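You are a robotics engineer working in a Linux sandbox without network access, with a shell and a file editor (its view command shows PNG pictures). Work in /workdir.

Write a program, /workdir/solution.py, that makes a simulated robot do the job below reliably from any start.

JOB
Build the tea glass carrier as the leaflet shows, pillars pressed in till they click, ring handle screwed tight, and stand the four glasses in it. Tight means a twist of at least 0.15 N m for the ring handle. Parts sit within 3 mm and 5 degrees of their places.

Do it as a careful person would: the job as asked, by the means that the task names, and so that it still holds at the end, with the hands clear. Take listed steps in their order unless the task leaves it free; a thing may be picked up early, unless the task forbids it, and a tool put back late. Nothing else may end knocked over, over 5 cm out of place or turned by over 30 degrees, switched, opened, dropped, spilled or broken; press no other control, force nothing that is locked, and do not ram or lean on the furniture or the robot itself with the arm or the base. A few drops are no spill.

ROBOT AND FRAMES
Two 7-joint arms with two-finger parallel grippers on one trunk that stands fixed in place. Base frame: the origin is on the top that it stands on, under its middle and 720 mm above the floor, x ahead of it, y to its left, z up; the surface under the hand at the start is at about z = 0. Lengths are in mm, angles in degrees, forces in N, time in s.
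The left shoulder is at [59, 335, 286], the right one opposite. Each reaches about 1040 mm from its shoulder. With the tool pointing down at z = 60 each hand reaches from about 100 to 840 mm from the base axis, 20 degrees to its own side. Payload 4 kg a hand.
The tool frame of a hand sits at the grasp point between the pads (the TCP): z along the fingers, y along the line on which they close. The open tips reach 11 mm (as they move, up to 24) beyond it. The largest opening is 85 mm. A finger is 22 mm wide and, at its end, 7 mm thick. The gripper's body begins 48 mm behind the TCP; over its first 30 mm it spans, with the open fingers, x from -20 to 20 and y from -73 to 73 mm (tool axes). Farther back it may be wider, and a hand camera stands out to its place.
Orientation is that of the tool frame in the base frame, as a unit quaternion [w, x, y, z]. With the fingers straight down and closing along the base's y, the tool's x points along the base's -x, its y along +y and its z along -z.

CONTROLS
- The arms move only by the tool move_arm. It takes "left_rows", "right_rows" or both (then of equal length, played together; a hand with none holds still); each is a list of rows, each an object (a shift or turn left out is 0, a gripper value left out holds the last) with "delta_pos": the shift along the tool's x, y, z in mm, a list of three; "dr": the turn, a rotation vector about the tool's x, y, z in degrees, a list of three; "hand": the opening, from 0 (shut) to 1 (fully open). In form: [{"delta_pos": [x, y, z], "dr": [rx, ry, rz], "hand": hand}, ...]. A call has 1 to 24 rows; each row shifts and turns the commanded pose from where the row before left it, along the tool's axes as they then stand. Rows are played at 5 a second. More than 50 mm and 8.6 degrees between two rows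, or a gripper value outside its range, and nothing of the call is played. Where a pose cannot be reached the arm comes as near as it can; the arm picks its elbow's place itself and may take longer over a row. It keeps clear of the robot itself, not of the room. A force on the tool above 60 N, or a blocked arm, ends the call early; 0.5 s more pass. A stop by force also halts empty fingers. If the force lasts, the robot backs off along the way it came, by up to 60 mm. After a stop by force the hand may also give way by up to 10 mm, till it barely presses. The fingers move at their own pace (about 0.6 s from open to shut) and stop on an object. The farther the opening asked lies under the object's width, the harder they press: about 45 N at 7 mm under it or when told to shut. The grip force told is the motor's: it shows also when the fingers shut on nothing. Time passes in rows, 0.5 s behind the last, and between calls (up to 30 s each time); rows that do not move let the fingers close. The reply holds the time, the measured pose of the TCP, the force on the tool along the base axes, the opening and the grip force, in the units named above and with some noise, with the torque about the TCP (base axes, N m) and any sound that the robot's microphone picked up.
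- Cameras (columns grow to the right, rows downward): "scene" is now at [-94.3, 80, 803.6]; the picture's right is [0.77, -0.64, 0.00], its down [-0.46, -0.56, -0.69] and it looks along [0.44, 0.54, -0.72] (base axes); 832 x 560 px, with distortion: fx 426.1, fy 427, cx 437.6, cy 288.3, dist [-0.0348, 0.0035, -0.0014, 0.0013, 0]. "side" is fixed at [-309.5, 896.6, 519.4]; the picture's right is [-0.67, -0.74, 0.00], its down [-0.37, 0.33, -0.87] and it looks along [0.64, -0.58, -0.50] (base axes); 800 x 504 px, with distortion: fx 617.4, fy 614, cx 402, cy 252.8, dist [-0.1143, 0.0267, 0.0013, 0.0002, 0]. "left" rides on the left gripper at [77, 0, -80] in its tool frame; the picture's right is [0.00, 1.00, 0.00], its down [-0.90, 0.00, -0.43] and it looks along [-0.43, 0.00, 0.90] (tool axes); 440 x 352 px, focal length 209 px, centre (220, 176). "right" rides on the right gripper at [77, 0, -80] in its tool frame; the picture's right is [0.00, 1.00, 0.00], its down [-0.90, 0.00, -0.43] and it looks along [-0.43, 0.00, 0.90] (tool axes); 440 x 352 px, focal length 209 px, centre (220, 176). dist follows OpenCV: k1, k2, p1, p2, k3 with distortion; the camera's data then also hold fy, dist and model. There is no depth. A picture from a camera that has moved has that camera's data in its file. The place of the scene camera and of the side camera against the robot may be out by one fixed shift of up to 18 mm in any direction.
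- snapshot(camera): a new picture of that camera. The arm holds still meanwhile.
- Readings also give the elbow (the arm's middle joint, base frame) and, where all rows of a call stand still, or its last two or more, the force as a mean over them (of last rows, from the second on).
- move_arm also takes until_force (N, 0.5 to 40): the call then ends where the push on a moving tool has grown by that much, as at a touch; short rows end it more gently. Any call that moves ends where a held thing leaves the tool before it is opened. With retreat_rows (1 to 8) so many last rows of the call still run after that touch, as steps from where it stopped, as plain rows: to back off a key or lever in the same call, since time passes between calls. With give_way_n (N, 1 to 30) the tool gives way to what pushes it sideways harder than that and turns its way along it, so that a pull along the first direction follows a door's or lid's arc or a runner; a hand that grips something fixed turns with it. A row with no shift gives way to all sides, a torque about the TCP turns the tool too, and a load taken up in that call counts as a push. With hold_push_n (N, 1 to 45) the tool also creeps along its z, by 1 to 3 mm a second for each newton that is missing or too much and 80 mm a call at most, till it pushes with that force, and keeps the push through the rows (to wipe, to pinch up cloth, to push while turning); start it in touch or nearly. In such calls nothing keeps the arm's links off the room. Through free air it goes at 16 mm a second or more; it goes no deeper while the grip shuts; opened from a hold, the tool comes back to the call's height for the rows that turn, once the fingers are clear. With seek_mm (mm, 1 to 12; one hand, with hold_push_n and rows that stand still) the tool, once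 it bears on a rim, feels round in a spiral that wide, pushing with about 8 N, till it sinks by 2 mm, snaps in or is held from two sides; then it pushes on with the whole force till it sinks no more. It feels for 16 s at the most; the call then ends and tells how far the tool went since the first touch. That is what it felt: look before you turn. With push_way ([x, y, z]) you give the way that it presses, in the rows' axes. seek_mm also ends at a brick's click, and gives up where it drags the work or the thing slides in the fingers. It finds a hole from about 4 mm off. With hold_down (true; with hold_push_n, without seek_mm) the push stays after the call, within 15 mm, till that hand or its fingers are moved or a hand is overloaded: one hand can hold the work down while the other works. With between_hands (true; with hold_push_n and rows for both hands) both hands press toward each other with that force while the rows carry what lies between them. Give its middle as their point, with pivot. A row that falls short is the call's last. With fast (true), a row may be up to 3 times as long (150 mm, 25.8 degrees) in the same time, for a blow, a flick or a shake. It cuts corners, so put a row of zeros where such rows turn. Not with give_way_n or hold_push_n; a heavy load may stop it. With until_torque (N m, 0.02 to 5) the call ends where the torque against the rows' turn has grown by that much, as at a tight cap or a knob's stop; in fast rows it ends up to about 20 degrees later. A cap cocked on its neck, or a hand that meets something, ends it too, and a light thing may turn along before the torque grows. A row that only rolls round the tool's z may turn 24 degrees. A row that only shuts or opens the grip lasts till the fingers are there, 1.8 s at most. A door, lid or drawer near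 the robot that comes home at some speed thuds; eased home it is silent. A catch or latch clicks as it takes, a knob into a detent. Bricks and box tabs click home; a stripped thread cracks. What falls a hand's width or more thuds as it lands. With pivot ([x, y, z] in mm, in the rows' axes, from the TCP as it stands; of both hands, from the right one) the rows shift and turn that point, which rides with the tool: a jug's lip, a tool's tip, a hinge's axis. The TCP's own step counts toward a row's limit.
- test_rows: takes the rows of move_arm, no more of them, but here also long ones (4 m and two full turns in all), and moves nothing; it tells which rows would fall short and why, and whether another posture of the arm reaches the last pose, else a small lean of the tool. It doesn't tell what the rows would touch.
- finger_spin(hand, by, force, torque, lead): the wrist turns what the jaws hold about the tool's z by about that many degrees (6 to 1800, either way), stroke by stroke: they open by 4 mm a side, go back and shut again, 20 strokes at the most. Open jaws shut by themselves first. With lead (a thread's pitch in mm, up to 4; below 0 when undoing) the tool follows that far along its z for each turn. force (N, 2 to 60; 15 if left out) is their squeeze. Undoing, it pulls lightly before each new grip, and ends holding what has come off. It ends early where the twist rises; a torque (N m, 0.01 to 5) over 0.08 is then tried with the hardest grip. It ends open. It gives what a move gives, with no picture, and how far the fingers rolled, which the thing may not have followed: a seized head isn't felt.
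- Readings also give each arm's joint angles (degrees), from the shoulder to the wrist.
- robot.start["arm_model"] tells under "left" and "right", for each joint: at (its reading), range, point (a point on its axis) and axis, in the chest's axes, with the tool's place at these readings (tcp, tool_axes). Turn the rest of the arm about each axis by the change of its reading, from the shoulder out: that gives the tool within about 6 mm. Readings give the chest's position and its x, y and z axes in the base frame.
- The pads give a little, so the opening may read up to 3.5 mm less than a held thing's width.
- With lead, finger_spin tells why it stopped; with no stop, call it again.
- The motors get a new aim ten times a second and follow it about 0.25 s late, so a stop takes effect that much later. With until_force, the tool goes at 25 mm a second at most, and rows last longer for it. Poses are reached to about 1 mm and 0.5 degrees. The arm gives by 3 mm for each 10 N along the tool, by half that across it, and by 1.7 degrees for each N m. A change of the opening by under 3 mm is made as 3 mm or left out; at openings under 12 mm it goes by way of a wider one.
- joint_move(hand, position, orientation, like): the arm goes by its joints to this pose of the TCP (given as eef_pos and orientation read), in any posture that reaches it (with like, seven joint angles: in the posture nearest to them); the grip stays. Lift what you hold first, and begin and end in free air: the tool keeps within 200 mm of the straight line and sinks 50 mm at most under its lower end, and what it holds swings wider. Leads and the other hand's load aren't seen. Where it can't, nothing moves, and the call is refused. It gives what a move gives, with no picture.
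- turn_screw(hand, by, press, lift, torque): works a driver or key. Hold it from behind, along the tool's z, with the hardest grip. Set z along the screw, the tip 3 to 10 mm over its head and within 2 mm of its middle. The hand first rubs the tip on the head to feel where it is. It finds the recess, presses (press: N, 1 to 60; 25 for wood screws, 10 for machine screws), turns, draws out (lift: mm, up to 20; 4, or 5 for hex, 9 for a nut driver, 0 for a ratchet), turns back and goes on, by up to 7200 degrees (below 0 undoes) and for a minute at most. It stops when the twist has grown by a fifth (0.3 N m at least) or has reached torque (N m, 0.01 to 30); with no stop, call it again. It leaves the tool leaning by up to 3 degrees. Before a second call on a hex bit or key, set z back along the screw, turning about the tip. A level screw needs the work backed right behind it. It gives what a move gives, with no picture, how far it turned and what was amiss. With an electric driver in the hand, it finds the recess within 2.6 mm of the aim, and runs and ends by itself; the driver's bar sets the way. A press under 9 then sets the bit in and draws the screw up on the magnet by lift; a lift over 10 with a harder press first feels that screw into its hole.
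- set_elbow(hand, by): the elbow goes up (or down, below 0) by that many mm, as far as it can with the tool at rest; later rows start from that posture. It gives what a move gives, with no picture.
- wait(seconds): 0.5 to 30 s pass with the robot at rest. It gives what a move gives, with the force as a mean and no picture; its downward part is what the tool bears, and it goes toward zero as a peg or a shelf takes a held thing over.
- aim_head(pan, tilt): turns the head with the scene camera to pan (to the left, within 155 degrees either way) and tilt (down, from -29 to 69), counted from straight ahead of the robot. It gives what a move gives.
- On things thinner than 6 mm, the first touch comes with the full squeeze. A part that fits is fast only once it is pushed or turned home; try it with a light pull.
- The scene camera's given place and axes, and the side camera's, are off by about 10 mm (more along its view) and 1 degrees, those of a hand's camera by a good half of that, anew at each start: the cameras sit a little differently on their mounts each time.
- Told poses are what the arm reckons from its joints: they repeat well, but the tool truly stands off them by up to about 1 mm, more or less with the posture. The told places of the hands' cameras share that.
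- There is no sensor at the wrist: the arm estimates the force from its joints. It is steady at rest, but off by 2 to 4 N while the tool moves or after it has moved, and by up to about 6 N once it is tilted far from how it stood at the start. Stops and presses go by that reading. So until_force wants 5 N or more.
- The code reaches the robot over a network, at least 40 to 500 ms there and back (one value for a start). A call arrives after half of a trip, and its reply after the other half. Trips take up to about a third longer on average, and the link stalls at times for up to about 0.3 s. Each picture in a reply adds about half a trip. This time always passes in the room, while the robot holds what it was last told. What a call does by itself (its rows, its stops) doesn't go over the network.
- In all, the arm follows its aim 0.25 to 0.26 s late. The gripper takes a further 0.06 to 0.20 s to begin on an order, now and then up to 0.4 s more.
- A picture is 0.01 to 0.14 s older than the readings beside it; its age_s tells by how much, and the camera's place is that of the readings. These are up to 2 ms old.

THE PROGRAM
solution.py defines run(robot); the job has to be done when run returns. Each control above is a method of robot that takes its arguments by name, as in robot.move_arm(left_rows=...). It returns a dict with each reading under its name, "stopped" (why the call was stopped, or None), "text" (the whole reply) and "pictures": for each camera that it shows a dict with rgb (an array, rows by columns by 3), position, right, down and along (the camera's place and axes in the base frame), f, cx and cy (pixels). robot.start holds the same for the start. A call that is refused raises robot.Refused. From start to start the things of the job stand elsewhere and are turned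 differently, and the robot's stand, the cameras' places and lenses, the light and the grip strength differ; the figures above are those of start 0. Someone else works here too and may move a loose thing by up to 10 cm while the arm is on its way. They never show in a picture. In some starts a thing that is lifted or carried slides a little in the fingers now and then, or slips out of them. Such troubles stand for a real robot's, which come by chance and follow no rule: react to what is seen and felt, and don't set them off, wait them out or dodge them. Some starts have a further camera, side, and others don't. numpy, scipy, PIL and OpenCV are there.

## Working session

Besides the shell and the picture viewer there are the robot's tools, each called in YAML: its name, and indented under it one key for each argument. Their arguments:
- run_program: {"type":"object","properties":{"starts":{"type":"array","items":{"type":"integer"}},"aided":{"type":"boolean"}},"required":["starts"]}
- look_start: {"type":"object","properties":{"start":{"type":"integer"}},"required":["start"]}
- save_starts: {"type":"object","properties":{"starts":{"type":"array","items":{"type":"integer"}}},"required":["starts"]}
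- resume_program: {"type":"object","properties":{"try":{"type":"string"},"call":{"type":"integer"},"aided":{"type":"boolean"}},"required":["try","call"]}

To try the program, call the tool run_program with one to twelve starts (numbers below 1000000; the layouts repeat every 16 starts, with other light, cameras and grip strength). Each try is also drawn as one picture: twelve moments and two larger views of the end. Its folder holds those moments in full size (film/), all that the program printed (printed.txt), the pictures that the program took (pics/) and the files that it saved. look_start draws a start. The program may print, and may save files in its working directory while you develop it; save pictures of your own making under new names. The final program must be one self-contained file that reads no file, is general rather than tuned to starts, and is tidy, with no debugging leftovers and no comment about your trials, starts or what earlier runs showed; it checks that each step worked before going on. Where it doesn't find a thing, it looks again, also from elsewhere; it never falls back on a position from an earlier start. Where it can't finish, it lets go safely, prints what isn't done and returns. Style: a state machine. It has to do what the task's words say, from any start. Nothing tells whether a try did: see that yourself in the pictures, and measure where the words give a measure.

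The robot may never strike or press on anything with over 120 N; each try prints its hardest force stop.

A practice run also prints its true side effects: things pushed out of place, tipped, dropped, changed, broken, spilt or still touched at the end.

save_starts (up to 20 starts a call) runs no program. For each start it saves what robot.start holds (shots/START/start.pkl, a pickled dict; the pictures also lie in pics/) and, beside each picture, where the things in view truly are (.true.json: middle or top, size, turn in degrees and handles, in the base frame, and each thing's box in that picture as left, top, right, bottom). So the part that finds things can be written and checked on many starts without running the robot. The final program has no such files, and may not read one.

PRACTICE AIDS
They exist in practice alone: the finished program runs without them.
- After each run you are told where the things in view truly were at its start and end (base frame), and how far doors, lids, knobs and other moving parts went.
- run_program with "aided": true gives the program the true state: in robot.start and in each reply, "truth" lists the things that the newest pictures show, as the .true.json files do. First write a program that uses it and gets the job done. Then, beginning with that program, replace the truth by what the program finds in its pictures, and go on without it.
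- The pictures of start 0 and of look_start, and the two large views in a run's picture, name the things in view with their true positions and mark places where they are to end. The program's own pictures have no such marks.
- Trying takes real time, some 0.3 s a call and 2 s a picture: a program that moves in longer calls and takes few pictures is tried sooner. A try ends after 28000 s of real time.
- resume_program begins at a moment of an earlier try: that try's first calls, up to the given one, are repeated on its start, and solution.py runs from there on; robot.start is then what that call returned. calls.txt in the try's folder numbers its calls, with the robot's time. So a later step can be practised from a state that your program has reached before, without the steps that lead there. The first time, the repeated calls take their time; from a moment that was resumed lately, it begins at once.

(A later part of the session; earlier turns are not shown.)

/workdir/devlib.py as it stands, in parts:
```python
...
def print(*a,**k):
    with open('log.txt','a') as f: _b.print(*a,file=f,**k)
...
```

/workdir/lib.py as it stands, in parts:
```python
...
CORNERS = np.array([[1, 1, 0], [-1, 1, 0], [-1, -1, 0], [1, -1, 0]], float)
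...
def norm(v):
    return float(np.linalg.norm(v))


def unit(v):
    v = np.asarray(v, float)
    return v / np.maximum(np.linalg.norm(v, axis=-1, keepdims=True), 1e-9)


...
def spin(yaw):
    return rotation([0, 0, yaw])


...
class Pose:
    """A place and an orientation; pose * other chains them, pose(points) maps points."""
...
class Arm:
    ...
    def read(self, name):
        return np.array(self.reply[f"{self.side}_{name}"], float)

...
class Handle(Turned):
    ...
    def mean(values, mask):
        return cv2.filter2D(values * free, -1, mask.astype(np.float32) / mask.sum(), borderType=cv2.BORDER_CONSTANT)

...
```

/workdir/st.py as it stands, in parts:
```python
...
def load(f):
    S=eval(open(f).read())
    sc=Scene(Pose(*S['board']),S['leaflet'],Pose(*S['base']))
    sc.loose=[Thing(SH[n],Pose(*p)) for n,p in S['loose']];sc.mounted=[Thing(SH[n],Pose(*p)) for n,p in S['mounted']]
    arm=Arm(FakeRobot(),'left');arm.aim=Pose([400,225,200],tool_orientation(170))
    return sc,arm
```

run_program:
  starts: [208,209,210,211,212,213,214,215,216,217,218,219]

```text
start 208: the program ran to its end; ended at 932 s after 669 calls; force stops 0; side effects: none; picture: runs/027_start208/film.png
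truly, at the start (base frame, mm): teal hole plate middle [249.0, 425.0, 22.0], turned -90.0 degrees; red sleeve middle [504.0, 252.0, 34.0], turned 98.0 degrees; tea glass middle [107.0, 595.0, 23.0], turned 92.0 degrees; tea glass middle [309.0, 605.0, 52.0], turned 90.0 degrees; tea glass middle [384.0, 580.0, 52.0], turned -90.0 degrees; tea glass middle [551.0, 562.0, 44.0], turned -165.0 degrees; brass pillar middle [217.0, 307.0, 41.0], turned -90.0 degrees; brass pillar middle [217.0, 252.0, 41.0], turned -90.0 degrees; brass pillar middle [272.0, 307.0, 41.0], turned -90.0 degrees; brass pillar middle [272.0, 252.0, 41.0], turned -90.0 degrees; ring handle middle [397.0, 287.0, 18.0], turned -47.0 degrees; milk jug middle [480.0, 0.0, 50.0], turned 60.0 degrees; teaspoon middle [380.0, 90.0, 7.0], turned 93.0 degrees; teaspoon middle [420.0, 90.0, 7.0], turned 86.0 degrees; sugar bowl lid middle [550.0, 125.0, 76.0], turned -90.0 degrees; tea cup middle [473.0, 781.0, 116.0], turned -97.0 degrees
truly, at the end (base frame, mm): teal hole plate middle [435.0, 424.0, 74.0], turned -89.0 degrees; red sleeve middle [435.0, 425.0, 102.0], turned 126.0 degrees; tea glass middle [394.0, 384.0, 72.0], turned 122.0 degrees; tea glass middle [475.0, 466.0, 72.0], turned 1.0 degrees; tea glass middle [394.0, 463.0, 72.0], turned -104.0 degrees; tea glass middle [474.0, 384.0, 72.0], turned -94.0 degrees; brass pillar middle [434.0, 361.0, 49.0], turned -119.0 degrees; brass pillar middle [433.0, 489.0, 49.0], turned -30.0 degrees; brass pillar middle [498.0, 425.0, 49.0], turned -60.0 degrees; brass pillar middle [370.0, 424.0, 49.0], turned 61.0 degrees; ring handle middle [434.0, 425.0, 157.0], turned -91.0 degrees; carrier base middle [434.0, 425.0, 73.0], turned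 -89.0 degrees; mug middle [383.0, 775.0, 124.0], turned -128.0 degrees; glass carrier leaflet middle [665.0, 425.0, 133.0], turned -90.0 degrees; tea cup middle [473.0, 781.0, 116.0], turned -97.0 degrees; tea cup middle [547.0, 773.0, 116.0], turned -92.0 degrees
The carrier is built and the four glasses stand in it.

start 209: the program ran to its end; ended at 945 s after 724 calls; force stops 0; side effects: none; picture: runs/027_start209/film.png
truly, at the start (base frame, mm): teal hole plate middle [249.0, 225.0, 22.0], turned -90.0 degrees; red sleeve middle [538.0, 137.0, 25.0], turned -114.0 degrees; tea glass middle [185.0, 398.0, 52.0], turned -70.0 degrees; tea glass middle [299.0, 380.0, 52.0], turned -90.0 degrees; tea glass middle [384.0, 380.0, 52.0], turned -90.0 degrees; tea glass middle [469.0, 380.0, 52.0], turned -90.0 degrees; brass pillar middle [217.0, 107.0, 41.0], turned -90.0 degrees; brass pillar middle [217.0, 52.0, 41.0], turned -90.0 degrees; brass pillar middle [272.0, 107.0, 41.0], turned -90.0 degrees; brass pillar middle [272.0, 52.0, 41.0], turned -90.0 degrees; ring handle middle [514.0, 49.0, 13.0], turned -149.0 degrees; tea cup middle [473.0, 581.0, 116.0], turned -97.0 degrees; tea cup middle [547.0, 573.0, 116.0], turned -92.0 degrees; mug middle [383.0, 575.0, 124.0], turned -128.0 degrees; serving tray middle [450.0, 650.0, 100.0], turned -90.0 degrees; peanut packet middle [550.0, 710.0, 128.0], turned -91.0 degrees
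truly, at the end (base frame, mm): teal hole plate middle [433.0, 222.0, 74.0], turned -89.0 degrees; red sleeve middle [433.0, 223.0, 102.0], turned -114.0 degrees; tea glass middle [392.0, 261.0, 72.0], turned 20.0 degrees; tea glass middle [473.0, 263.0, 72.0], turned -103.0 degrees; tea glass middle [475.0, 183.0, 72.0], turned -164.0 degrees; tea glass middle [396.0, 181.0, 72.0], turned 165.0 degrees; brass pillar middle [368.0, 222.0, 49.0], turned -89.0 degrees; brass pillar middle [432.0, 287.0, 49.0], turned -14.0 degrees; brass pillar middle [433.0, 159.0, 49.0], turned -59.0 degrees; brass pillar middle [496.0, 223.0, 49.0], turned -89.0 degrees; ring handle middle [432.0, 223.0, 157.0], turned -137.0 degrees; carrier base middle [432.0, 223.0, 73.0], turned -89.0 degrees; pale parts board middle [344.0, 224.0, 11.0], turned -90.0 degrees; tea bag middle [382.0, -325.0, 4.0], turned 24.0 degrees; saucer middle [275.0, -270.0, 9.0], turned -90.0 degrees; milk jug middle [480.0, -200.0, 50.0], turned 60.0 degrees
Setback: the glass is not where it was.
The carrier is built and the four glasses stand in it.

start 210: the program ran to its end; ended at 835 s after 673 calls; force stops 0; side effects: none; picture: runs/027_start210/film.png
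truly, at the start (base frame, mm): teal hole plate middle [249.0, 225.0, 22.0], turned -90.0 degrees; red sleeve middle [493.0, 107.0, 34.0], turned 129.0 degrees; tea glass middle [203.0, 349.0, 52.0], turned -14.0 degrees; tea glass middle [299.0, 380.0, 52.0], turned -90.0 degrees; tea glass middle [384.0, 380.0, 52.0], turned -90.0 degrees; tea glass middle [460.0, 354.0, 52.0], turned -84.0 degrees; brass pillar middle [217.0, 107.0, 41.0], turned -90.0 degrees; brass pillar middle [217.0, 52.0, 41.0], turned -90.0 degrees; brass pillar middle [272.0, 107.0, 41.0], turned -90.0 degrees; brass pillar middle [272.0, 52.0, 41.0], turned -90.0 degrees; ring handle middle [384.0, 33.0, 18.0], turned -167.0 degrees; mug middle [383.0, 575.0, 124.0], turned -128.0 degrees; mug middle [314.0, 582.0, 124.0], turned -114.0 degrees; tea cup middle [473.0, 581.0, 116.0], turned -97.0 degrees; tea cup middle [547.0, 573.0, 116.0], turned -92.0 degrees; sugar bowl lid middle [550.0, -75.0, 76.0], turned -90.0 degrees
truly, at the end (base frame, mm): teal hole plate middle [434.0, 222.0, 74.0], turned -87.0 degrees; red sleeve middle [433.0, 223.0, 102.0], turned 148.0 degrees; tea glass middle [396.0, 180.0, 72.0], turned -131.0 degrees; tea glass middle [472.0, 264.0, 72.0], turned -87.0 degrees; tea glass middle [391.0, 258.0, 72.0], turned 39.0 degrees; tea glass middle [477.0, 183.0, 72.0], turned -156.0 degrees; brass pillar middle [430.0, 287.0, 49.0], turned -60.0 degrees; brass pillar middle [369.0, 219.0, 49.0], turned -42.0 degrees; brass pillar middle [437.0, 159.0, 49.0], turned -55.0 degrees; brass pillar middle [497.0, 226.0, 49.0], turned -86.0 degrees; ring handle middle [433.0, 223.0, 157.0], turned -134.0 degrees; carrier base middle [433.0, 223.0, 73.0],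 turned -87.0 degrees; glass carrier leaflet middle [665.0, 225.0, 133.0], turned -90.0 degrees; pale parts board middle [344.0, 224.0, 11.0], turned -90.0 degrees; tea bag middle [382.0, -325.0, 4.0], turned 24.0 degrees; saucer middle [275.0, -270.0, 9.0], turned -90.0 degrees
The carrier is built and the four glasses stand in it.

start 211: the program ran to its end; ended at 1086 s after 779 calls; force stops 0; side effects: none; picture: runs/027_start211/film.png
truly, at the start (base frame, mm): teal hole plate middle [249.0, 175.0, 22.0], turned -90.0 degrees; red sleeve middle [537.0, 20.0, 11.0], turned -89.0 degrees; tea glass middle [206.0, 338.0, 52.0], turned -95.0 degrees; tea glass middle [299.0, 330.0, 52.0], turned -90.0 degrees; tea glass middle [429.0, 292.0, 52.0], turned -175.0 degrees; tea glass middle [546.0, 319.0, 43.0], turned 79.0 degrees; brass pillar middle [217.0, 57.0, 41.0], turned -90.0 degrees; brass pillar middle [217.0, 2.0, 41.0], turned -90.0 degrees; brass pillar middle [272.0, 57.0, 41.0], turned -90.0 degrees; brass pillar middle [272.0, 2.0, 41.0], turned -90.0 degrees; ring handle middle [411.0, 0.0, 18.0], turned 146.0 degrees; mug middle [383.0, 525.0, 124.0], turned -128.0 degrees; tea cup middle [473.0, 531.0, 116.0], turned -97.0 degrees; mug middle [314.0, 532.0, 124.0], turned -114.0 degrees; tea cup middle [547.0, 523.0, 116.0], turned -92.0 degrees; serving tray middle [450.0, 600.0, 100.0], turned -90.0 degrees
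truly, at the end (base frame, mm): teal hole plate middle [433.0, 171.0, 74.0], turned -86.0 degrees; red sleeve middle [433.0, 171.0, 102.0], turned 48.0 degrees; tea glass middle [474.0, 133.0, 72.0], turned -121.0 degrees; tea glass middle [470.0, 213.0, 72.0], turned -102.0 degrees; tea glass middle [389.0, 208.0, 72.0], turned -127.0 degrees; tea glass middle [394.0, 129.0, 72.0], turned -70.0 degrees; brass pillar middle [428.0, 235.0, 49.0], turned 139.0 degrees; brass pillar middle [436.0, 107.0, 49.0], turned -42.0 degrees; brass pillar middle [496.0, 175.0, 49.0], turned -73.0 degrees; brass pillar middle [368.0, 167.0, 49.0], turned -86.0 degrees; ring handle middle [432.0, 171.0, 157.0], turned -156.0 degrees; carrier base middle [432.0, 171.0, 73.0], turned -86.0 degrees; pale parts board middle [344.0, 174.0, 11.0], turned -90.0 degrees; milk jug middle [480.0, -250.0, 50.0], turned 60.0 degrees; saucer middle [275.0, -320.0, 9.0], turned -90.0 degrees; glass carrier leaflet middle [662.0, 173.0, 133.0], turned -90.0 degrees
The carrier is built and the four glasses stand in it.

start 212: the program ran to its end; ended at 823 s after 653 calls; force stops 0; side effects: none; picture: runs/027_start212/film.png
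truly, at the start (base frame, mm): teal hole plate middle [249.0, 225.0, 22.0], turned -90.0 degrees; red sleeve middle [373.0, 64.0, 34.0], turned -109.0 degrees; tea glass middle [193.0, 396.0, 52.0], turned 175.0 degrees; tea glass middle [299.0, 380.0, 52.0], turned -90.0 degrees; tea glass middle [401.0, 363.0, 52.0], turned 48.0 degrees; tea glass middle [549.0, 370.0, 43.0], turned -139.0 degrees; brass pillar middle [217.0, 107.0, 41.0], turned -90.0 degrees; brass pillar middle [217.0, 52.0, 41.0], turned -90.0 degrees; brass pillar middle [272.0, 107.0, 41.0], turned -90.0 degrees; brass pillar middle [272.0, 52.0, 41.0], turned -90.0 degrees; ring handle middle [490.0, 56.0, 18.0], turned -35.0 degrees; tea cup middle [473.0, 581.0, 116.0], turned -97.0 degrees; mug middle [383.0, 575.0, 124.0], turned -128.0 degrees; tea cup middle [547.0, 573.0, 116.0], turned -92.0 degrees; serving tray middle [450.0, 650.0, 100.0], turned -90.0 degrees; mug middle [314.0, 582.0, 124.0], turned -114.0 degrees
truly, at the end (base frame, mm): teal hole plate middle [433.0, 224.0, 74.0], turned -90.0 degrees; red sleeve middle [433.0, 224.0, 102.0], turned -79.0 degrees; tea glass middle [473.0, 263.0, 72.0], turned 159.0 degrees; tea glass middle [393.0, 263.0, 72.0], turned -76.0 degrees; tea glass middle [392.0, 184.0, 72.0], turned 2.0 degrees; tea glass middle [473.0, 184.0, 72.0], turned 151.0 degrees; brass pillar middle [432.0, 160.0, 49.0], turned -45.0 degrees; brass pillar middle [432.0, 288.0, 49.0], turned -15.0 degrees; brass pillar middle [368.0, 224.0, 49.0], turned -90.0 degrees; brass pillar middle [496.0, 224.0, 49.0], turned -45.0 degrees; ring handle middle [432.0, 224.0, 157.0], turned -112.0 degrees; carrier base middle [432.0, 224.0, 73.0], turned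 -90.0 degrees; glass carrier leaflet middle [665.0, 225.0, 133.0], turned -90.0 degrees; pale parts board middle [344.0, 224.0, 11.0], turned -90.0 degrees; tea bag middle [382.0, -325.0, 4.0], turned 24.0 degrees; saucer middle [275.0, -270.0, 9.0], turned -90.0 degrees
The carrier is built and the four glasses stand in it.

start 213: the program ran to its end; ended at 998 s after 714 calls; force stops 0; side effects: none; picture: runs/027_start213/film.png
truly, at the start (base frame, mm): teal hole plate middle [249.0, 225.0, 22.0], turned -90.0 degrees; red sleeve middle [487.0, 12.0, 34.0], turned 78.0 degrees; tea glass middle [198.0, 396.0, 52.0], turned 85.0 degrees; tea glass middle [306.0, 350.0, 52.0], turned -122.0 degrees; tea glass middle [384.0, 380.0, 52.0], turned -90.0 degrees; tea glass middle [494.0, 387.0, 52.0], turned 28.0 degrees; brass pillar middle [217.0, 107.0, 41.0], turned -90.0 degrees; brass pillar middle [217.0, 52.0, 41.0], turned -90.0 degrees; brass pillar middle [272.0, 107.0, 41.0], turned -90.0 degrees; brass pillar middle [272.0, 52.0, 41.0], turned -90.0 degrees; ring handle middle [366.0, 70.0, 18.0], turned -46.0 degrees; tea cup middle [473.0, 581.0, 116.0], turned -97.0 degrees; mug middle [383.0, 575.0, 124.0], turned -128.0 degrees; tea cup middle [547.0, 573.0, 116.0], turned -92.0 degrees; mug middle [314.0, 582.0, 124.0], turned -114.0 degrees; serving tray middle [450.0, 650.0, 100.0], turned -90.0 degrees
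truly, at the end (base frame, mm): teal hole plate middle [428.0, 223.0, 74.0], turned -90.0 degrees; red sleeve middle [428.0, 223.0, 102.0], turned 92.0 degrees; tea glass middle [387.0, 263.0, 72.0], turned -170.0 degrees; tea glass middle [469.0, 263.0, 72.0], turned -122.0 degrees; tea glass middle [388.0, 183.0, 72.0], turned -136.0 degrees; tea glass middle [469.0, 184.0, 72.0], turned 74.0 degrees; brass pillar middle [365.0, 224.0, 49.0], turned -90.0 degrees; brass pillar middle [429.0, 160.0, 49.0], turned -145.0 degrees; brass pillar middle [493.0, 224.0, 49.0], turned -60.0 degrees; brass pillar middle [428.0, 288.0, 49.0], turned -15.0 degrees; ring handle middle [429.0, 224.0, 157.0], turned -113.0 degrees; carrier base middle [429.0, 224.0, 73.0], turned -90.0 degrees; pale parts board middle [343.0, 224.0, 11.0], turned -90.0 degrees; glass carrier leaflet middle [665.0, 225.0, 133.0], turned -90.0 degrees; tea bag middle [382.0, -325.0, 4.0], turned 24.0 degrees; saucer middle [275.0, -270.0, 9.0], turned -90.0 degrees
Setback: the move was stopped (stopped in row 3 (left hand): the held thing left the tool; the commanded pose is now the measured one).
The carrier is built and the four glasses stand in it.

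start 214: the program ran to its end; ended at 791 s after 585 calls; force stops 0; side effects: none; picture: runs/027_start214/film.png
truly, at the start (base frame, mm): teal hole plate middle [249.0, 275.0, 22.0], turned -90.0 degrees; red sleeve middle [534.0, 137.0, 25.0], turned -40.0 degrees; tea glass middle [206.0, 453.0, 52.0], turned 76.0 degrees; tea glass middle [299.0, 430.0, 52.0], turned -90.0 degrees; tea glass middle [384.0, 430.0, 52.0], turned -90.0 degrees; tea glass middle [458.0, 424.0, 52.0], turned -108.0 degrees; brass pillar middle [217.0, 157.0, 41.0], turned -90.0 degrees; brass pillar middle [217.0, 102.0, 41.0], turned -90.0 degrees; brass pillar middle [272.0, 157.0, 41.0], turned -90.0 degrees; brass pillar middle [272.0, 102.0, 41.0], turned -90.0 degrees; ring handle middle [395.0, 81.0, 18.0], turned -28.0 degrees; tea cup middle [473.0, 631.0, 116.0], turned -97.0 degrees; mug middle [383.0, 625.0, 124.0], turned -128.0 degrees; tea cup middle [547.0, 623.0, 116.0], turned -92.0 degrees; mug middle [314.0, 632.0, 124.0], turned -114.0 degrees; serving tray middle [450.0, 700.0, 100.0], turned -90.0 degrees
truly, at the end (base frame, mm): teal hole plate middle [433.0, 275.0, 74.0], turned -90.0 degrees; red sleeve middle [433.0, 274.0, 102.0], turned -26.0 degrees; tea glass middle [393.0, 314.0, 72.0], turned 90.0 degrees; tea glass middle [474.0, 315.0, 72.0], turned -90.0 degrees; tea glass middle [473.0, 234.0, 72.0], turned -153.0 degrees; tea glass middle [391.0, 235.0, 72.0], turned 149.0 degrees; brass pillar middle [496.0, 275.0, 49.0], turned -45.0 degrees; brass pillar middle [432.0, 338.0, 49.0], turned -15.0 degrees; brass pillar middle [368.0, 274.0, 49.0], turned -75.0 degrees; brass pillar middle [433.0, 210.0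, 49.0], turned -75.0 degrees; ring handle middle [432.0, 274.0, 157.0], turned -139.0 degrees; carrier base middle [432.0, 274.0, 73.0], turned -90.0 degrees; glass carrier leaflet middle [665.0, 275.0, 133.0], turned -90.0 degrees; pale parts board middle [344.0, 275.0, 11.0], turned -90.0 degrees; tea bag middle [382.0, -275.0, 4.0], turned 24.0 degrees; saucer middle [275.0, -220.0, 9.0], turned -90.0 degrees
The carrier is built and the four glasses stand in it.

start 215: the program ran to its end; ended at 961 s after 647 calls; force stops 0; side effects: none; picture: runs/027_start215/film.png
truly, at the start (base frame, mm): teal hole plate middle [249.0, 225.0, 22.0], turned -90.0 degrees; red sleeve middle [506.0, 19.0, 34.0], turned -61.0 degrees; tea glass middle [190.0, 387.0, 52.0], turned 59.0 degrees; tea glass middle [273.0, 371.0, 52.0], turned 107.0 degrees; tea glass middle [384.0, 380.0, 52.0], turned -90.0 degrees; tea glass middle [469.0, 380.0, 52.0], turned -90.0 degrees; brass pillar middle [217.0, 107.0, 41.0], turned -90.0 degrees; brass pillar middle [217.0, 52.0, 41.0], turned -90.0 degrees; brass pillar middle [272.0, 107.0, 41.0], turned -90.0 degrees; brass pillar middle [272.0, 52.0, 41.0], turned -90.0 degrees; ring handle middle [393.0, 16.0, 16.0], turned 25.0 degrees; mug middle [383.0, 575.0, 124.0], turned -128.0 degrees; tea cup middle [473.0, 581.0, 116.0], turned -97.0 degrees; tea cup middle [547.0, 573.0, 116.0], turned -92.0 degrees; mug middle [314.0, 582.0, 124.0], turned -114.0 degrees; serving tray middle [450.0, 650.0, 100.0], turned -90.0 degrees
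truly, at the end (base frame, mm): teal hole plate middle [428.0, 223.0, 74.0], turned -90.0 degrees; red sleeve middle [429.0, 224.0, 102.0], turned -45.0 degrees; tea glass middle [389.0, 182.0, 72.0], turned -91.0 degrees; tea glass middle [469.0, 263.0, 72.0], turned 92.0 degrees; tea glass middle [470.0, 183.0, 72.0], turned -164.0 degrees; tea glass middle [387.0, 264.0, 72.0], turned 15.0 degrees; brass pillar middle [429.0, 287.0, 49.0], turned -15.0 degrees; brass pillar middle [365.0, 224.0, 49.0], turned -90.0 degrees; brass pillar middle [429.0, 159.0, 49.0], turned -59.0 degrees; brass pillar middle [493.0, 223.0, 49.0], turned -90.0 degrees; ring handle middle [429.0, 223.0, 157.0], turned -119.0 degrees; carrier base middle [429.0, 223.0, 73.0], turned -90.0 degrees; glass carrier leaflet middle [655.0, 216.0, 133.0], turned -90.0 degrees; pale parts board middle [343.0, 225.0, 11.0], turned -90.0 degrees; tea bag middle [382.0, -325.0, 4.0], turned 24.0 degrees; saucer middle [275.0, -270.0, 9.0], turned -90.0 degrees
The carrier is built and the four glasses stand in it.

start 216: the program ran to its end; ended at 937 s after 623 calls; force stops 0; side effects: none; picture: runs/027_start216/film.png
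truly, at the start (base frame, mm): teal hole plate middle [249.0, 225.0, 22.0], turned -90.0 degrees; red sleeve middle [472.0, 67.0, 34.0], turned -93.0 degrees; tea glass middle [210.0, 406.0, 52.0], turned -8.0 degrees; tea glass middle [291.0, 364.0, 52.0], turned -104.0 degrees; tea glass middle [382.0, 395.0, 52.0], turned -141.0 degrees; tea glass middle [499.0, 361.0, 52.0], turned -157.0 degrees; brass pillar middle [217.0, 107.0, 41.0], turned -90.0 degrees; brass pillar middle [217.0, 52.0, 41.0], turned -90.0 degrees; brass pillar middle [272.0, 107.0, 41.0], turned -90.0 degrees; brass pillar middle [272.0, 52.0, 41.0], turned -90.0 degrees; ring handle middle [421.0, 104.0, 18.0], turned 96.0 degrees; mug middle [383.0, 575.0, 124.0], turned -128.0 degrees; tea cup middle [473.0, 581.0, 116.0], turned -97.0 degrees; mug middle [314.0, 582.0, 124.0], turned -114.0 degrees; tea cup middle [547.0, 573.0, 116.0], turned -92.0 degrees; serving tray middle [450.0, 650.0, 100.0], turned -90.0 degrees
truly, at the end (base frame, mm): teal hole plate middle [429.0, 223.0, 74.0], turned -88.0 degrees; red sleeve middle [430.0, 223.0, 102.0], turned -77.0 degrees; tea glass middle [389.0, 261.0, 72.0], turned 114.0 degrees; tea glass middle [468.0, 264.0, 72.0], turned -132.0 degrees; tea glass middle [391.0, 182.0, 72.0], turned 87.0 degrees; tea glass middle [471.0, 184.0, 72.0], turned 130.0 degrees; brass pillar middle [494.0, 226.0, 49.0], turned -58.0 degrees; brass pillar middle [428.0, 287.0, 49.0], turned 10.0 degrees; brass pillar middle [366.0, 221.0, 49.0], turned -88.0 degrees; brass pillar middle [432.0, 159.0, 49.0], turned -43.0 degrees; ring handle middle [430.0, 223.0, 157.0], turned -120.0 degrees; carrier base middle [430.0, 223.0, 73.0], turned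 -88.0 degrees; pale parts board middle [343.0, 224.0, 11.0], turned -90.0 degrees; glass carrier leaflet middle [665.0, 225.0, 133.0], turned -90.0 degrees; tea bag middle [382.0, -325.0, 4.0], turned 24.0 degrees; saucer middle [275.0, -270.0, 9.0], turned -90.0 degrees
The carrier is built and the four glasses stand in it.

start 217: the program ran to its end; ended at 932 s after 634 calls; force stops 0; side effects: none; picture: runs/027_start217/film.png
truly, at the start (base frame, mm): teal hole plate middle [249.0, 225.0, 22.0], turned -90.0 degrees; red sleeve middle [458.0, 107.0, 34.0], turned -41.0 degrees; tea glass middle [189.0, 365.0, 52.0], turned -70.0 degrees; tea glass middle [290.0, 358.0, 52.0], turned -179.0 degrees; tea glass middle [384.0, 380.0, 52.0], turned -90.0 degrees; tea glass middle [508.0, 390.0, 52.0], turned -79.0 degrees; brass pillar middle [217.0, 107.0, 41.0], turned -90.0 degrees; brass pillar middle [217.0, 52.0, 41.0], turned -90.0 degrees; brass pillar middle [272.0, 107.0, 41.0], turned -90.0 degrees; brass pillar middle [272.0, 52.0, 41.0], turned -90.0 degrees; ring handle middle [511.0, 7.0, 10.0], turned -45.0 degrees; mug middle [383.0, 575.0, 124.0], turned -128.0 degrees; mug middle [314.0, 582.0, 124.0], turned -114.0 degrees; tea cup middle [473.0, 581.0, 116.0], turned -97.0 degrees; tea cup middle [547.0, 573.0, 116.0], turned -92.0 degrees; serving tray middle [450.0, 650.0, 100.0], turned -90.0 degrees
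truly, at the end (base frame, mm): teal hole plate middle [430.0, 225.0, 74.0], turned -88.0 degrees; red sleeve middle [431.0, 226.0, 102.0], turned -26.0 degrees; tea glass middle [392.0, 184.0, 72.0], turned 126.0 degrees; tea glass middle [470.0, 267.0, 72.0], turned 168.0 degrees; tea glass middle [390.0, 265.0, 72.0], turned -43.0 degrees; tea glass middle [472.0, 186.0, 72.0], turned -108.0 degrees; brass pillar middle [494.0, 227.0, 49.0], turned -58.0 degrees; brass pillar middle [428.0, 289.0, 49.0], turned -14.0 degrees; brass pillar middle [366.0, 224.0, 49.0], turned -88.0 degrees; brass pillar middle [432.0, 161.0, 49.0], turned -44.0 degrees; ring handle middle [430.0, 225.0, 157.0], turned -121.0 degrees; carrier base middle [430.0, 225.0, 73.0], turned -88.0 degrees; glass carrier leaflet middle [665.0, 225.0, 133.0], turned -90.0 degrees; pale parts board middle [343.0, 225.0, 11.0], turned -90.0 degrees; tea bag middle [382.0, -325.0, 4.0], turned 24.0 degrees; saucer middle [275.0, -270.0, 9.0], turned -90.0 degrees
The carrier is built and the four glasses stand in it.

start 218: the program ran to its end; ended at 971 s after 754 calls; force stops 0; side effects: none; picture: runs/027_start218/film.png
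truly, at the start (base frame, mm): teal hole plate middle [249.0, 225.0, 22.0], turned -90.0 degrees; red sleeve middle [500.0, 86.0, 34.0], turned -162.0 degrees; tea glass middle [125.0, 426.0, 23.0], turned 79.0 degrees; tea glass middle [299.0, 380.0, 52.0], turned -90.0 degrees; tea glass middle [403.0, 367.0, 52.0], turned -70.0 degrees; tea glass middle [480.0, 350.0, 52.0], turned 83.0 degrees; brass pillar middle [217.0, 107.0, 41.0], turned -90.0 degrees; brass pillar middle [217.0, 52.0, 41.0], turned -90.0 degrees; brass pillar middle [272.0, 107.0, 41.0], turned -90.0 degrees; brass pillar middle [272.0, 52.0, 41.0], turned -90.0 degrees; ring handle middle [401.0, 61.0, 18.0], turned 77.0 degrees; mug middle [383.0, 575.0, 124.0], turned -128.0 degrees; mug middle [314.0, 582.0, 124.0], turned -114.0 degrees; tea cup middle [473.0, 581.0, 116.0], turned -97.0 degrees; tea cup middle [547.0, 573.0, 116.0], turned -92.0 degrees; serving tray middle [450.0, 650.0, 100.0], turned -90.0 degrees
truly, at the end (base frame, mm): teal hole plate middle [432.0, 225.0, 74.0], turned -90.0 degrees; red sleeve middle [431.0, 225.0, 102.0], turned -147.0 degrees; tea glass middle [392.0, 265.0, 72.0], turned 22.0 degrees; tea glass middle [473.0, 265.0, 72.0], turned -91.0 degrees; tea glass middle [471.0, 185.0, 72.0], turned -101.0 degrees; tea glass middle [392.0, 185.0, 72.0], turned 7.0 degrees; brass pillar middle [367.0, 225.0, 49.0], turned -91.0 degrees; brass pillar middle [495.0, 225.0, 49.0], turned -46.0 degrees; brass pillar middle [432.0, 289.0, 49.0], turned 126.0 degrees; brass pillar middle [431.0, 161.0, 49.0], turned -54.0 degrees; ring handle middle [431.0, 225.0, 157.0], turned -112.0 degrees; carrier base middle [431.0, 225.0, 73.0], turned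 -90.0 degrees; pale parts board middle [343.0, 225.0, 11.0], turned -90.0 degrees; tea bag middle [382.0, -325.0, 4.0], turned 24.0 degrees; saucer middle [275.0, -270.0, 9.0], turned -90.0 degrees; glass carrier leaflet middle [662.0, 220.0, 133.0], turned -90.0 degrees
Setback: the move was stopped (stopped in row 5 (left hand): the held thing left the tool; the commanded pose is now the measured one).
The carrier is built and the four glasses stand in it.

start 219: the program ran to its end; ended at 997 s after 686 calls; force stops 0; side effects: none; picture: runs/027_start219/film.png
truly, at the start (base frame, mm): teal hole plate middle [199.0, 175.0, 22.0], turned -90.0 degrees; red sleeve middle [371.0, 57.0, 34.0], turned -5.0 degrees; tea glass middle [164.0, 330.0, 52.0], turned -90.0 degrees; tea glass middle [249.0, 330.0, 52.0], turned -90.0 degrees; tea glass middle [341.0, 356.0, 52.0], turned 85.0 degrees; tea glass middle [500.0, 345.0, 43.0], turned -17.0 degrees; brass pillar middle [167.0, 57.0, 41.0], turned -90.0 degrees; brass pillar middle [167.0, 2.0, 41.0], turned -90.0 degrees; brass pillar middle [222.0, 57.0, 41.0], turned -90.0 degrees; brass pillar middle [222.0, 2.0, 41.0], turned -90.0 degrees; ring handle middle [454.0, -10.0, 18.0], turned 34.0 degrees; tea cup middle [423.0, 531.0, 116.0], turned -97.0 degrees; mug middle [333.0, 525.0, 124.0], turned -128.0 degrees; tea cup middle [497.0, 523.0, 116.0], turned -92.0 degrees; mug middle [264.0, 532.0, 124.0], turned -114.0 degrees; serving tray middle [400.0, 600.0, 100.0], turned -90.0 degrees
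truly, at the end (base frame, mm): teal hole plate middle [383.0, 170.0, 74.0], turned -87.0 degrees; red sleeve middle [382.0, 171.0, 102.0], turned 13.0 degrees; tea glass middle [346.0, 126.0, 72.0], turned 153.0 degrees; tea glass middle [420.0, 212.0, 72.0], turned -117.0 degrees; tea glass middle [426.0, 132.0, 72.0], turned 14.0 degrees; tea glass middle [341.0, 208.0, 72.0], turned 66.0 degrees; brass pillar middle [379.0, 235.0, 49.0], turned 3.0 degrees; brass pillar middle [446.0, 174.0, 49.0], turned -41.0 degrees; brass pillar middle [386.0, 107.0, 49.0], turned -57.0 degrees; brass pillar middle [319.0, 167.0, 49.0], turned -87.0 degrees; ring handle middle [383.0, 171.0, 157.0], turned -131.0 degrees; carrier base middle [382.0, 171.0, 73.0], turned -87.0 degrees; pale parts board middle [294.0, 173.0, 11.0], turned -90.0 degrees; milk jug middle [430.0, -250.0, 50.0], turned 60.0 degrees; tea bag middle [332.0, -375.0, 4.0], turned 24.0 degrees; glass carrier leaflet middle [615.0, 175.0, 133.0], turned -90.0 degrees
The carrier is built and the four glasses stand in it.
```

```bash
cd /workdir; ls runs/027_start209 runs/027_start209/film | head -40; ls runs/027_start209/pics | tail -3; cat > o32.py <<'EOF'
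import numpy as np,pickle,glob,sys
np.set_printoptions(precision=1,suppress=True,linewidth=200)
def offs(P,mid,G):
    P=np.array(P,float);c=np.vstack([P,mid]).mean(0)
    z=((P-c)@[1,1j])**4;a=np.angle(z.mean())/4
    g=((np.array(G,float)-c)@[1,1j])*np.exp(-1j*a)
    return g-40*(np.sign(g.real)+1j*np.sign(g.imag)),g
R={208:([(434,361),(433,489),(498,425),(370,424)],[(435,425),(434,425),(434,425)],[(394,384),(475,466),(394,463),(474,384)]),
209:([(368,222),(432,287),(433,159),(496,223)],[(433,223),(432,223),(432,223)],[(392,261),(473,263),(475,183),(396,181)]),
210:([(430,287),(369,219),(437,159),(497,226)],[(433,223),(433,223),(433,223)],[(396,180),(472,264),(391,258),(477,183)]),
211:([(428,235),(436,107),(496,175),(368,167)],[(433,171),(432,171),(432,171)],[(474,133),(470,213),(389,208),(394,129)]),
212:([(432,160),(432,288),(368,224),(496,224)],[(433,224),(432,224),(432,224)],[(473,263),(393,263),(392,184),(473,184)]),
213:([(365,224),(429,160),(493,224),(428,288)],[(428,223),(429,224),(429,224)],[(387,263),(469,263),(388,183),(469,184)]),
214:([(496,275),(432,338),(368,274),(433,210)],[(433,274),(432,274),(432,274)],[(393,314),(474,315),(473,234),(391,235)]),
215:([(429,287),(365,224),(429,159),(493,223)],[(429,224),(429,223),(429,223)],[(389,182),(469,263),(470,183),(387,264)]),
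216:([(494,226),(428,287),(366,221),(432,159)],[(430,223)]*3,[(389,261),(468,264),(391,182),(471,184)]),
217:([(494,227),(428,289),(366,224),(432,161)],[(431,226),(430,225),(430,225)],[(392,184),(470,267),(390,265),(472,186)]),
218:([(367,225),(495,225),(432,289),(431,161)],[(431,225)]*3,[(392,265),(473,265),(471,185),(392,185)]),
219:([(379,235),(446,174),(386,107),(319,167)],[(382,171),(383,171),(382,171)],[(346,126),(420,212),(426,132),(341,208)])}
if __name__=='__main__':
  for k,v in R.items(): print(k,abs(offs(*v)[0]))
  A=[]
  for r in sorted(r for a in ('017','018','025','026') for r in glob.glob('runs/'+a+'*')):
    for f in sorted(glob.glob(r+'/view*.pkl'))[::-1][:5]:
        T=pickle.load(open(f,'rb'))['truth'] or []
        P=[t['centre'][:2] for t in T if t['name']=='brass pillar' and abs(t['centre'][2]-49)<2]
        G=[t['centre'][:2] for t in T if t['name']=='tea glass' and abs(t['centre'][2]-72)<3]
        M=[t['centre'][:2] for t in T if t['name'] in('carrier base','ring handle')]
        if len(P)==4 and len(G)==4:
            o=offs(P,M,G)[0];A+=list(abs(o));print(r[5:],abs(o),[t.get('tilt') for t in T if t['name']=='tea glass']);break
  print(np.percentile(A,[50,90,99,100]))
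EOF
python3 o32.py
```

```text
runs/027_start209:
calls.txt
film
film.png
pics
printed.txt
solution.py

runs/027_start209/film:
00_0s.png
01_36s.png
02_61s.png
03_125s.png
04_177s.png
05_220s.png
06_306s.png
07_379s.png
08_533s.png
09_737s.png
10_818s.png
11_945s.png
770_left.png
774_left.json
774_left.png
208 [0.6 1.6 1.6 1.2]
209 [1.5 1.  2.4 3.7]
210 [1.  1.5 2.6 2.7]
211 [0.8 0.6 0.8 0.8]
212 [1.3 1.3 0.1 0.9]
213 [1.7 1.1 1.1 0.1]
214 [1.  2.1 0.6 2. ]
215 [1.5 0.2 1.2 2.2]
216 [0.8 0.8 0.5 0.7]
217 [0.8 1.2 1.2 0.9]
218 [0.7 1.7 0.2 1. ]
219 [3.  1.  1.8 0.9]
017_start48 [0.6 0.6 0.6 2.4] [0, 0, 0, 0]
017_start50 [1.7 1.3 1.5 2.8] [0, 0, 0, 0]
017_start51 [1.5 1.7 0.7 1.2] [0, 0, 0, 0]
017_start52 [0.9 0.7 0.9 0.7] [0, 0, 0, 0]
017_start53 [1.4 1.4 2.  0. ] [0, 0, 0, 0]
017_start54 [1.  1.  1.  1.4] [0, 0, 0, 0]
017_start55 [0.9 0.2 2.5 1. ] [0, 0, 0, 0]
017_start63 [2.2 1.8 1.9 3.2] [0, 0, 0, 0]
018_start64 [1.2 2.  1.4 1.9] [0, 0, 0, 0]
018_start65 [0.  1.4 1.  2.2] [0, 0, 0, 0]
018_start67 [1.3 1.  0.3 1.7] [0, 0, 0, 0]
018_start72 [2.1 1.1 1.9 2. ] [0, 1, 0, 0]
018_start73 [0.6 1.7 0.8 1.7] [0, 0, 0, 1]
018_start75 [2.6 0.5 1.2 2.5] [0, 0, 0, 0]
018_start76 [1.2 1.2 1.5 0.9] [0, 0, 0, 0]
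018_start77 [1.3 1.  0.4 1. ] [0, 0, 0, 0]
018_start78 [0.9 1.3 1.3 1. ] [0, 0, 0, 0]
018_start79 [1.  1.7 2.5 2.3] [0, 0, 0, 1]
018_start91 [0.7 0.5 0.5 0.7] [0, 0, 0, 0]
025_start107 [1.  1.  2.2 1.4] [0, 0, 0, 0]
025_start88 [2.2 1.2 1.6 1. ] [0, 0, 0, 0]
025_start89 [0.5 1.  1.2 1.6] [0, 0, 0, 0]
025_start90 [1.8 1.  0.4 1.2] [0, 0, 0, 0]
025_start93 [1.3 2.  1.9 0.2] [0, 0, 0, 0]
025_start94 [0.5 0.2 1.6 1.9] [0, 0, 0, 0]
025_start95 [1.  1.9 0.5 1.5] [0, 0, 0, 0]
026_start97 [2. 2. 1. 0.] [0, 0, 0, 0]
026_start98 [1.2 1.9 2.1 0.1] [0, 0, 0, 0]
026_start99 [1.8 0.4 1.6 1. ] [0, 0, 0, 0]
[1.2 2.2 2.7 3.2]
```

View /workdir/runs/027_start209/film.png

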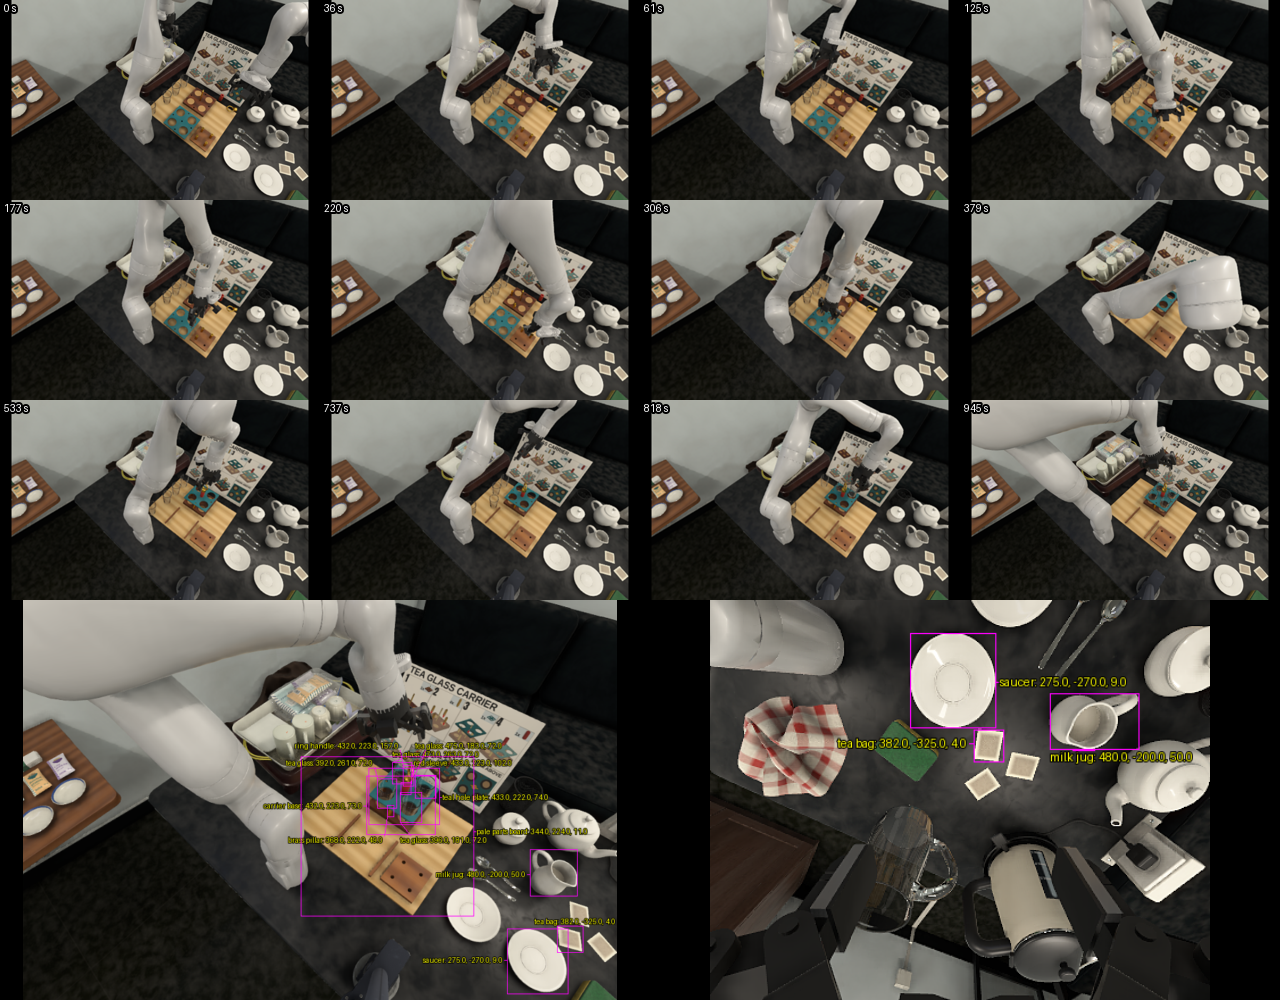

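```bash
cd /workdir && cat > o33.py <<'EOF'
import pickle,glob,sys,re,numpy as np
from lib import *
np.set_printoptions(precision=1,suppress=True,linewidth=200)
rows=[]
for r in sorted(r for a in sys.argv[1:] for r in glob.glob('runs/'+a+'*')):
    D=[pickle.load(open(f,'rb')) for f in sorted(glob.glob(r+'/view*.pkl'))]
    for d in D: d.pop('pic')
    L=open(r+'/log.txt',errors='ignore').read().split('\n')
    C=None
    for d in D[::-1][:5]:
        T=d['truth'] or []
        P=np.array([t['centre'][:2] for t in T if t['name']=='brass pillar' and abs(t['centre'][2]-49)<2],float)
        M=[t['centre'][:2] for t in T if t['name'] in('carrier base','ring handle','red sleeve')]
        G=[t['centre'][:2] for t in T if t['name']=='tea glass' and abs(t['centre'][2]-72)<3]
        if len(P)==4 and len(G)==4:
            c=np.vstack([P,M]).mean(0);a=np.angle((((P-c)@[1,1j])**4).mean())/4;C=Pose([*c,0],spin(np.degrees(a)));break
    if not C: continue
    seats=C(40*CORNERS)[:,:2];G=np.array(G,float)
    for i,d in enumerate(D[:-1]):
        if d['held'] and d['held'][0]=='glass' and not D[i+1]['held']:
            tool=Pose(*d['tool']);bel=tool*Pose(*d['held'][1:])
            s=seats[np.argmin(np.linalg.norm(seats-bel.p[:2],axis=1))]
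            if norm(s-bel.p[:2])>8: continue
            near=lambda T,p:min((t for t in T if t['name']=='tea glass'),key=lambda t:norm(np.array(t['centre'][:2])-p))
            th=near(d['truth'],s);after=near(D[i+1]['truth'],s);fin=G[np.argmin(np.linalg.norm(G-s,axis=1))]
            if abs(after['centre'][2]-72)>2: continue
            X=np.array([unit(tool.R[:2,0]),unit(tool.R[:2,1])])
            lean=np.degrees(np.arcsin(tool.R[2,0]))
            row=np.r_[X@(fin-s),X@(bel.p[:2]-s),X@(np.array(th['centre'][:2])-bel.p[:2]),X@(np.array(after['centre'][:2])-th['centre'][:2]),X@(fin-after['centre'][:2]),lean,th.get('tilt'),bel.tilt]
            rows.append(row)
            if norm(row[:2])>2.1: print(r[5:],i,row)
R=np.array(rows);print(len(R),'total, believed-seat, true-believed(held), after-held, later, lean, tilt');print('mean',R.mean(0));print('sd  ',R.std(0))
for l in (-30,-20,-10,0,10,20,30):
    m=abs(R[:,10]-l)<5
    if m.any(): print(l,m.sum(),R[m].mean(0),R[m,:2].std(0))
print(np.corrcoef(R[:,[0,2,4,6,8]].T)[0].round(2).tolist(),np.corrcoef(R[:,[1,3,5,7,9]].T)[0].round(2).tolist())
EOF
python3 o33.py 017 018 025 026
```

```text
017_start48 84 [ -0.7  -2.2  -0.7  -1.4   0.   -0.8   0.    0.    0.    0.  -10.1   1.    0.2]
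017_start50 84 [ 1.   2.6 -0.4 -0.5  0.9  1.1  0.4  2.   0.   0.   9.6  1.   0.3]
017_start55 88 [ -0.1  -2.3  -1.4  -0.5   1.3  -0.4   0.   -1.4   0.    0.  -10.    1.    0.2]
017_start63 143 [ 1.6 -2.6  0.7 -1.1  0.3 -0.6  0.5 -0.8  0.   0.  -9.8  1.   0.3]
017_start63 158 [ -2.1  -0.4  -1.6  -1.1  -0.5   0.8   0.    0.    0.    0.  -10.3   0.    0.1]
018_start65 111 [  1.7   1.3   0.1   1.2   1.1  -0.7   0.5   0.9   0.    0.  -10.    0.    0.1]
018_start75 95 [  1.9  -1.5   0.9   0.5   0.6  -0.7   0.4  -1.4   0.    0.  -29.4   0.    0.2]
018_start75 107 [ -2.1  -1.2  -1.3  -1.2   1.    1.1  -1.7  -1.    0.    0.  -10.3   0.    0.2]
018_start79 108 [-0.5  2.3 -0.3  1.   0.3  0.4 -0.5  0.9  0.   0.  -9.6  1.   0.4]
018_start79 114 [  2.1  -0.6   0.   -1.4   1.2  -1.    0.9   1.8   0.    0.  -10.1   1.    0.2]
025_start107 120 [ 2.   0.6 -0.8  1.4  1.4 -0.8  1.4  0.   0.   0.  -9.7  0.   0.3]
116 total, believed-seat, true-believed(held), after-held, later, lean, tilt
mean [  0.1  -0.1  -0.6  -0.    0.8  -0.   -0.1  -0.    0.    0.  -10.3   0.4   0.2]
sd   [1.  1.  0.9 0.9 1.  0.7 1.2 0.9 0.1 0.1 9.  0.7 0.1]
-30 6 [  0.7  -0.3  -0.7  -0.2   0.9  -0.1   0.5  -0.    0.    0.  -29.9   0.7   0.2] [0.7 0.7]
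-20 18 [ -0.1  -0.3  -0.8  -0.2   1.1  -0.1  -0.4   0.1   0.    0.  -19.9   0.3   0.2] [0.9 1. ]
-10 79 [  0.2  -0.1  -0.6   0.    0.7  -0.   -0.1  -0.1   0.    0.  -10.    0.4   0.2] [1.1 1. ]
10 13 [-0.2  0.3 -0.1  0.2  0.2 -0.  -0.2  0.2  0.   0.  10.1  0.3  0.3] [0.8 1.1]
[1.0, 0.31, 0.15, 0.47, 0.05] [1.0, 0.32, 0.26, 0.56, -0.12]
```

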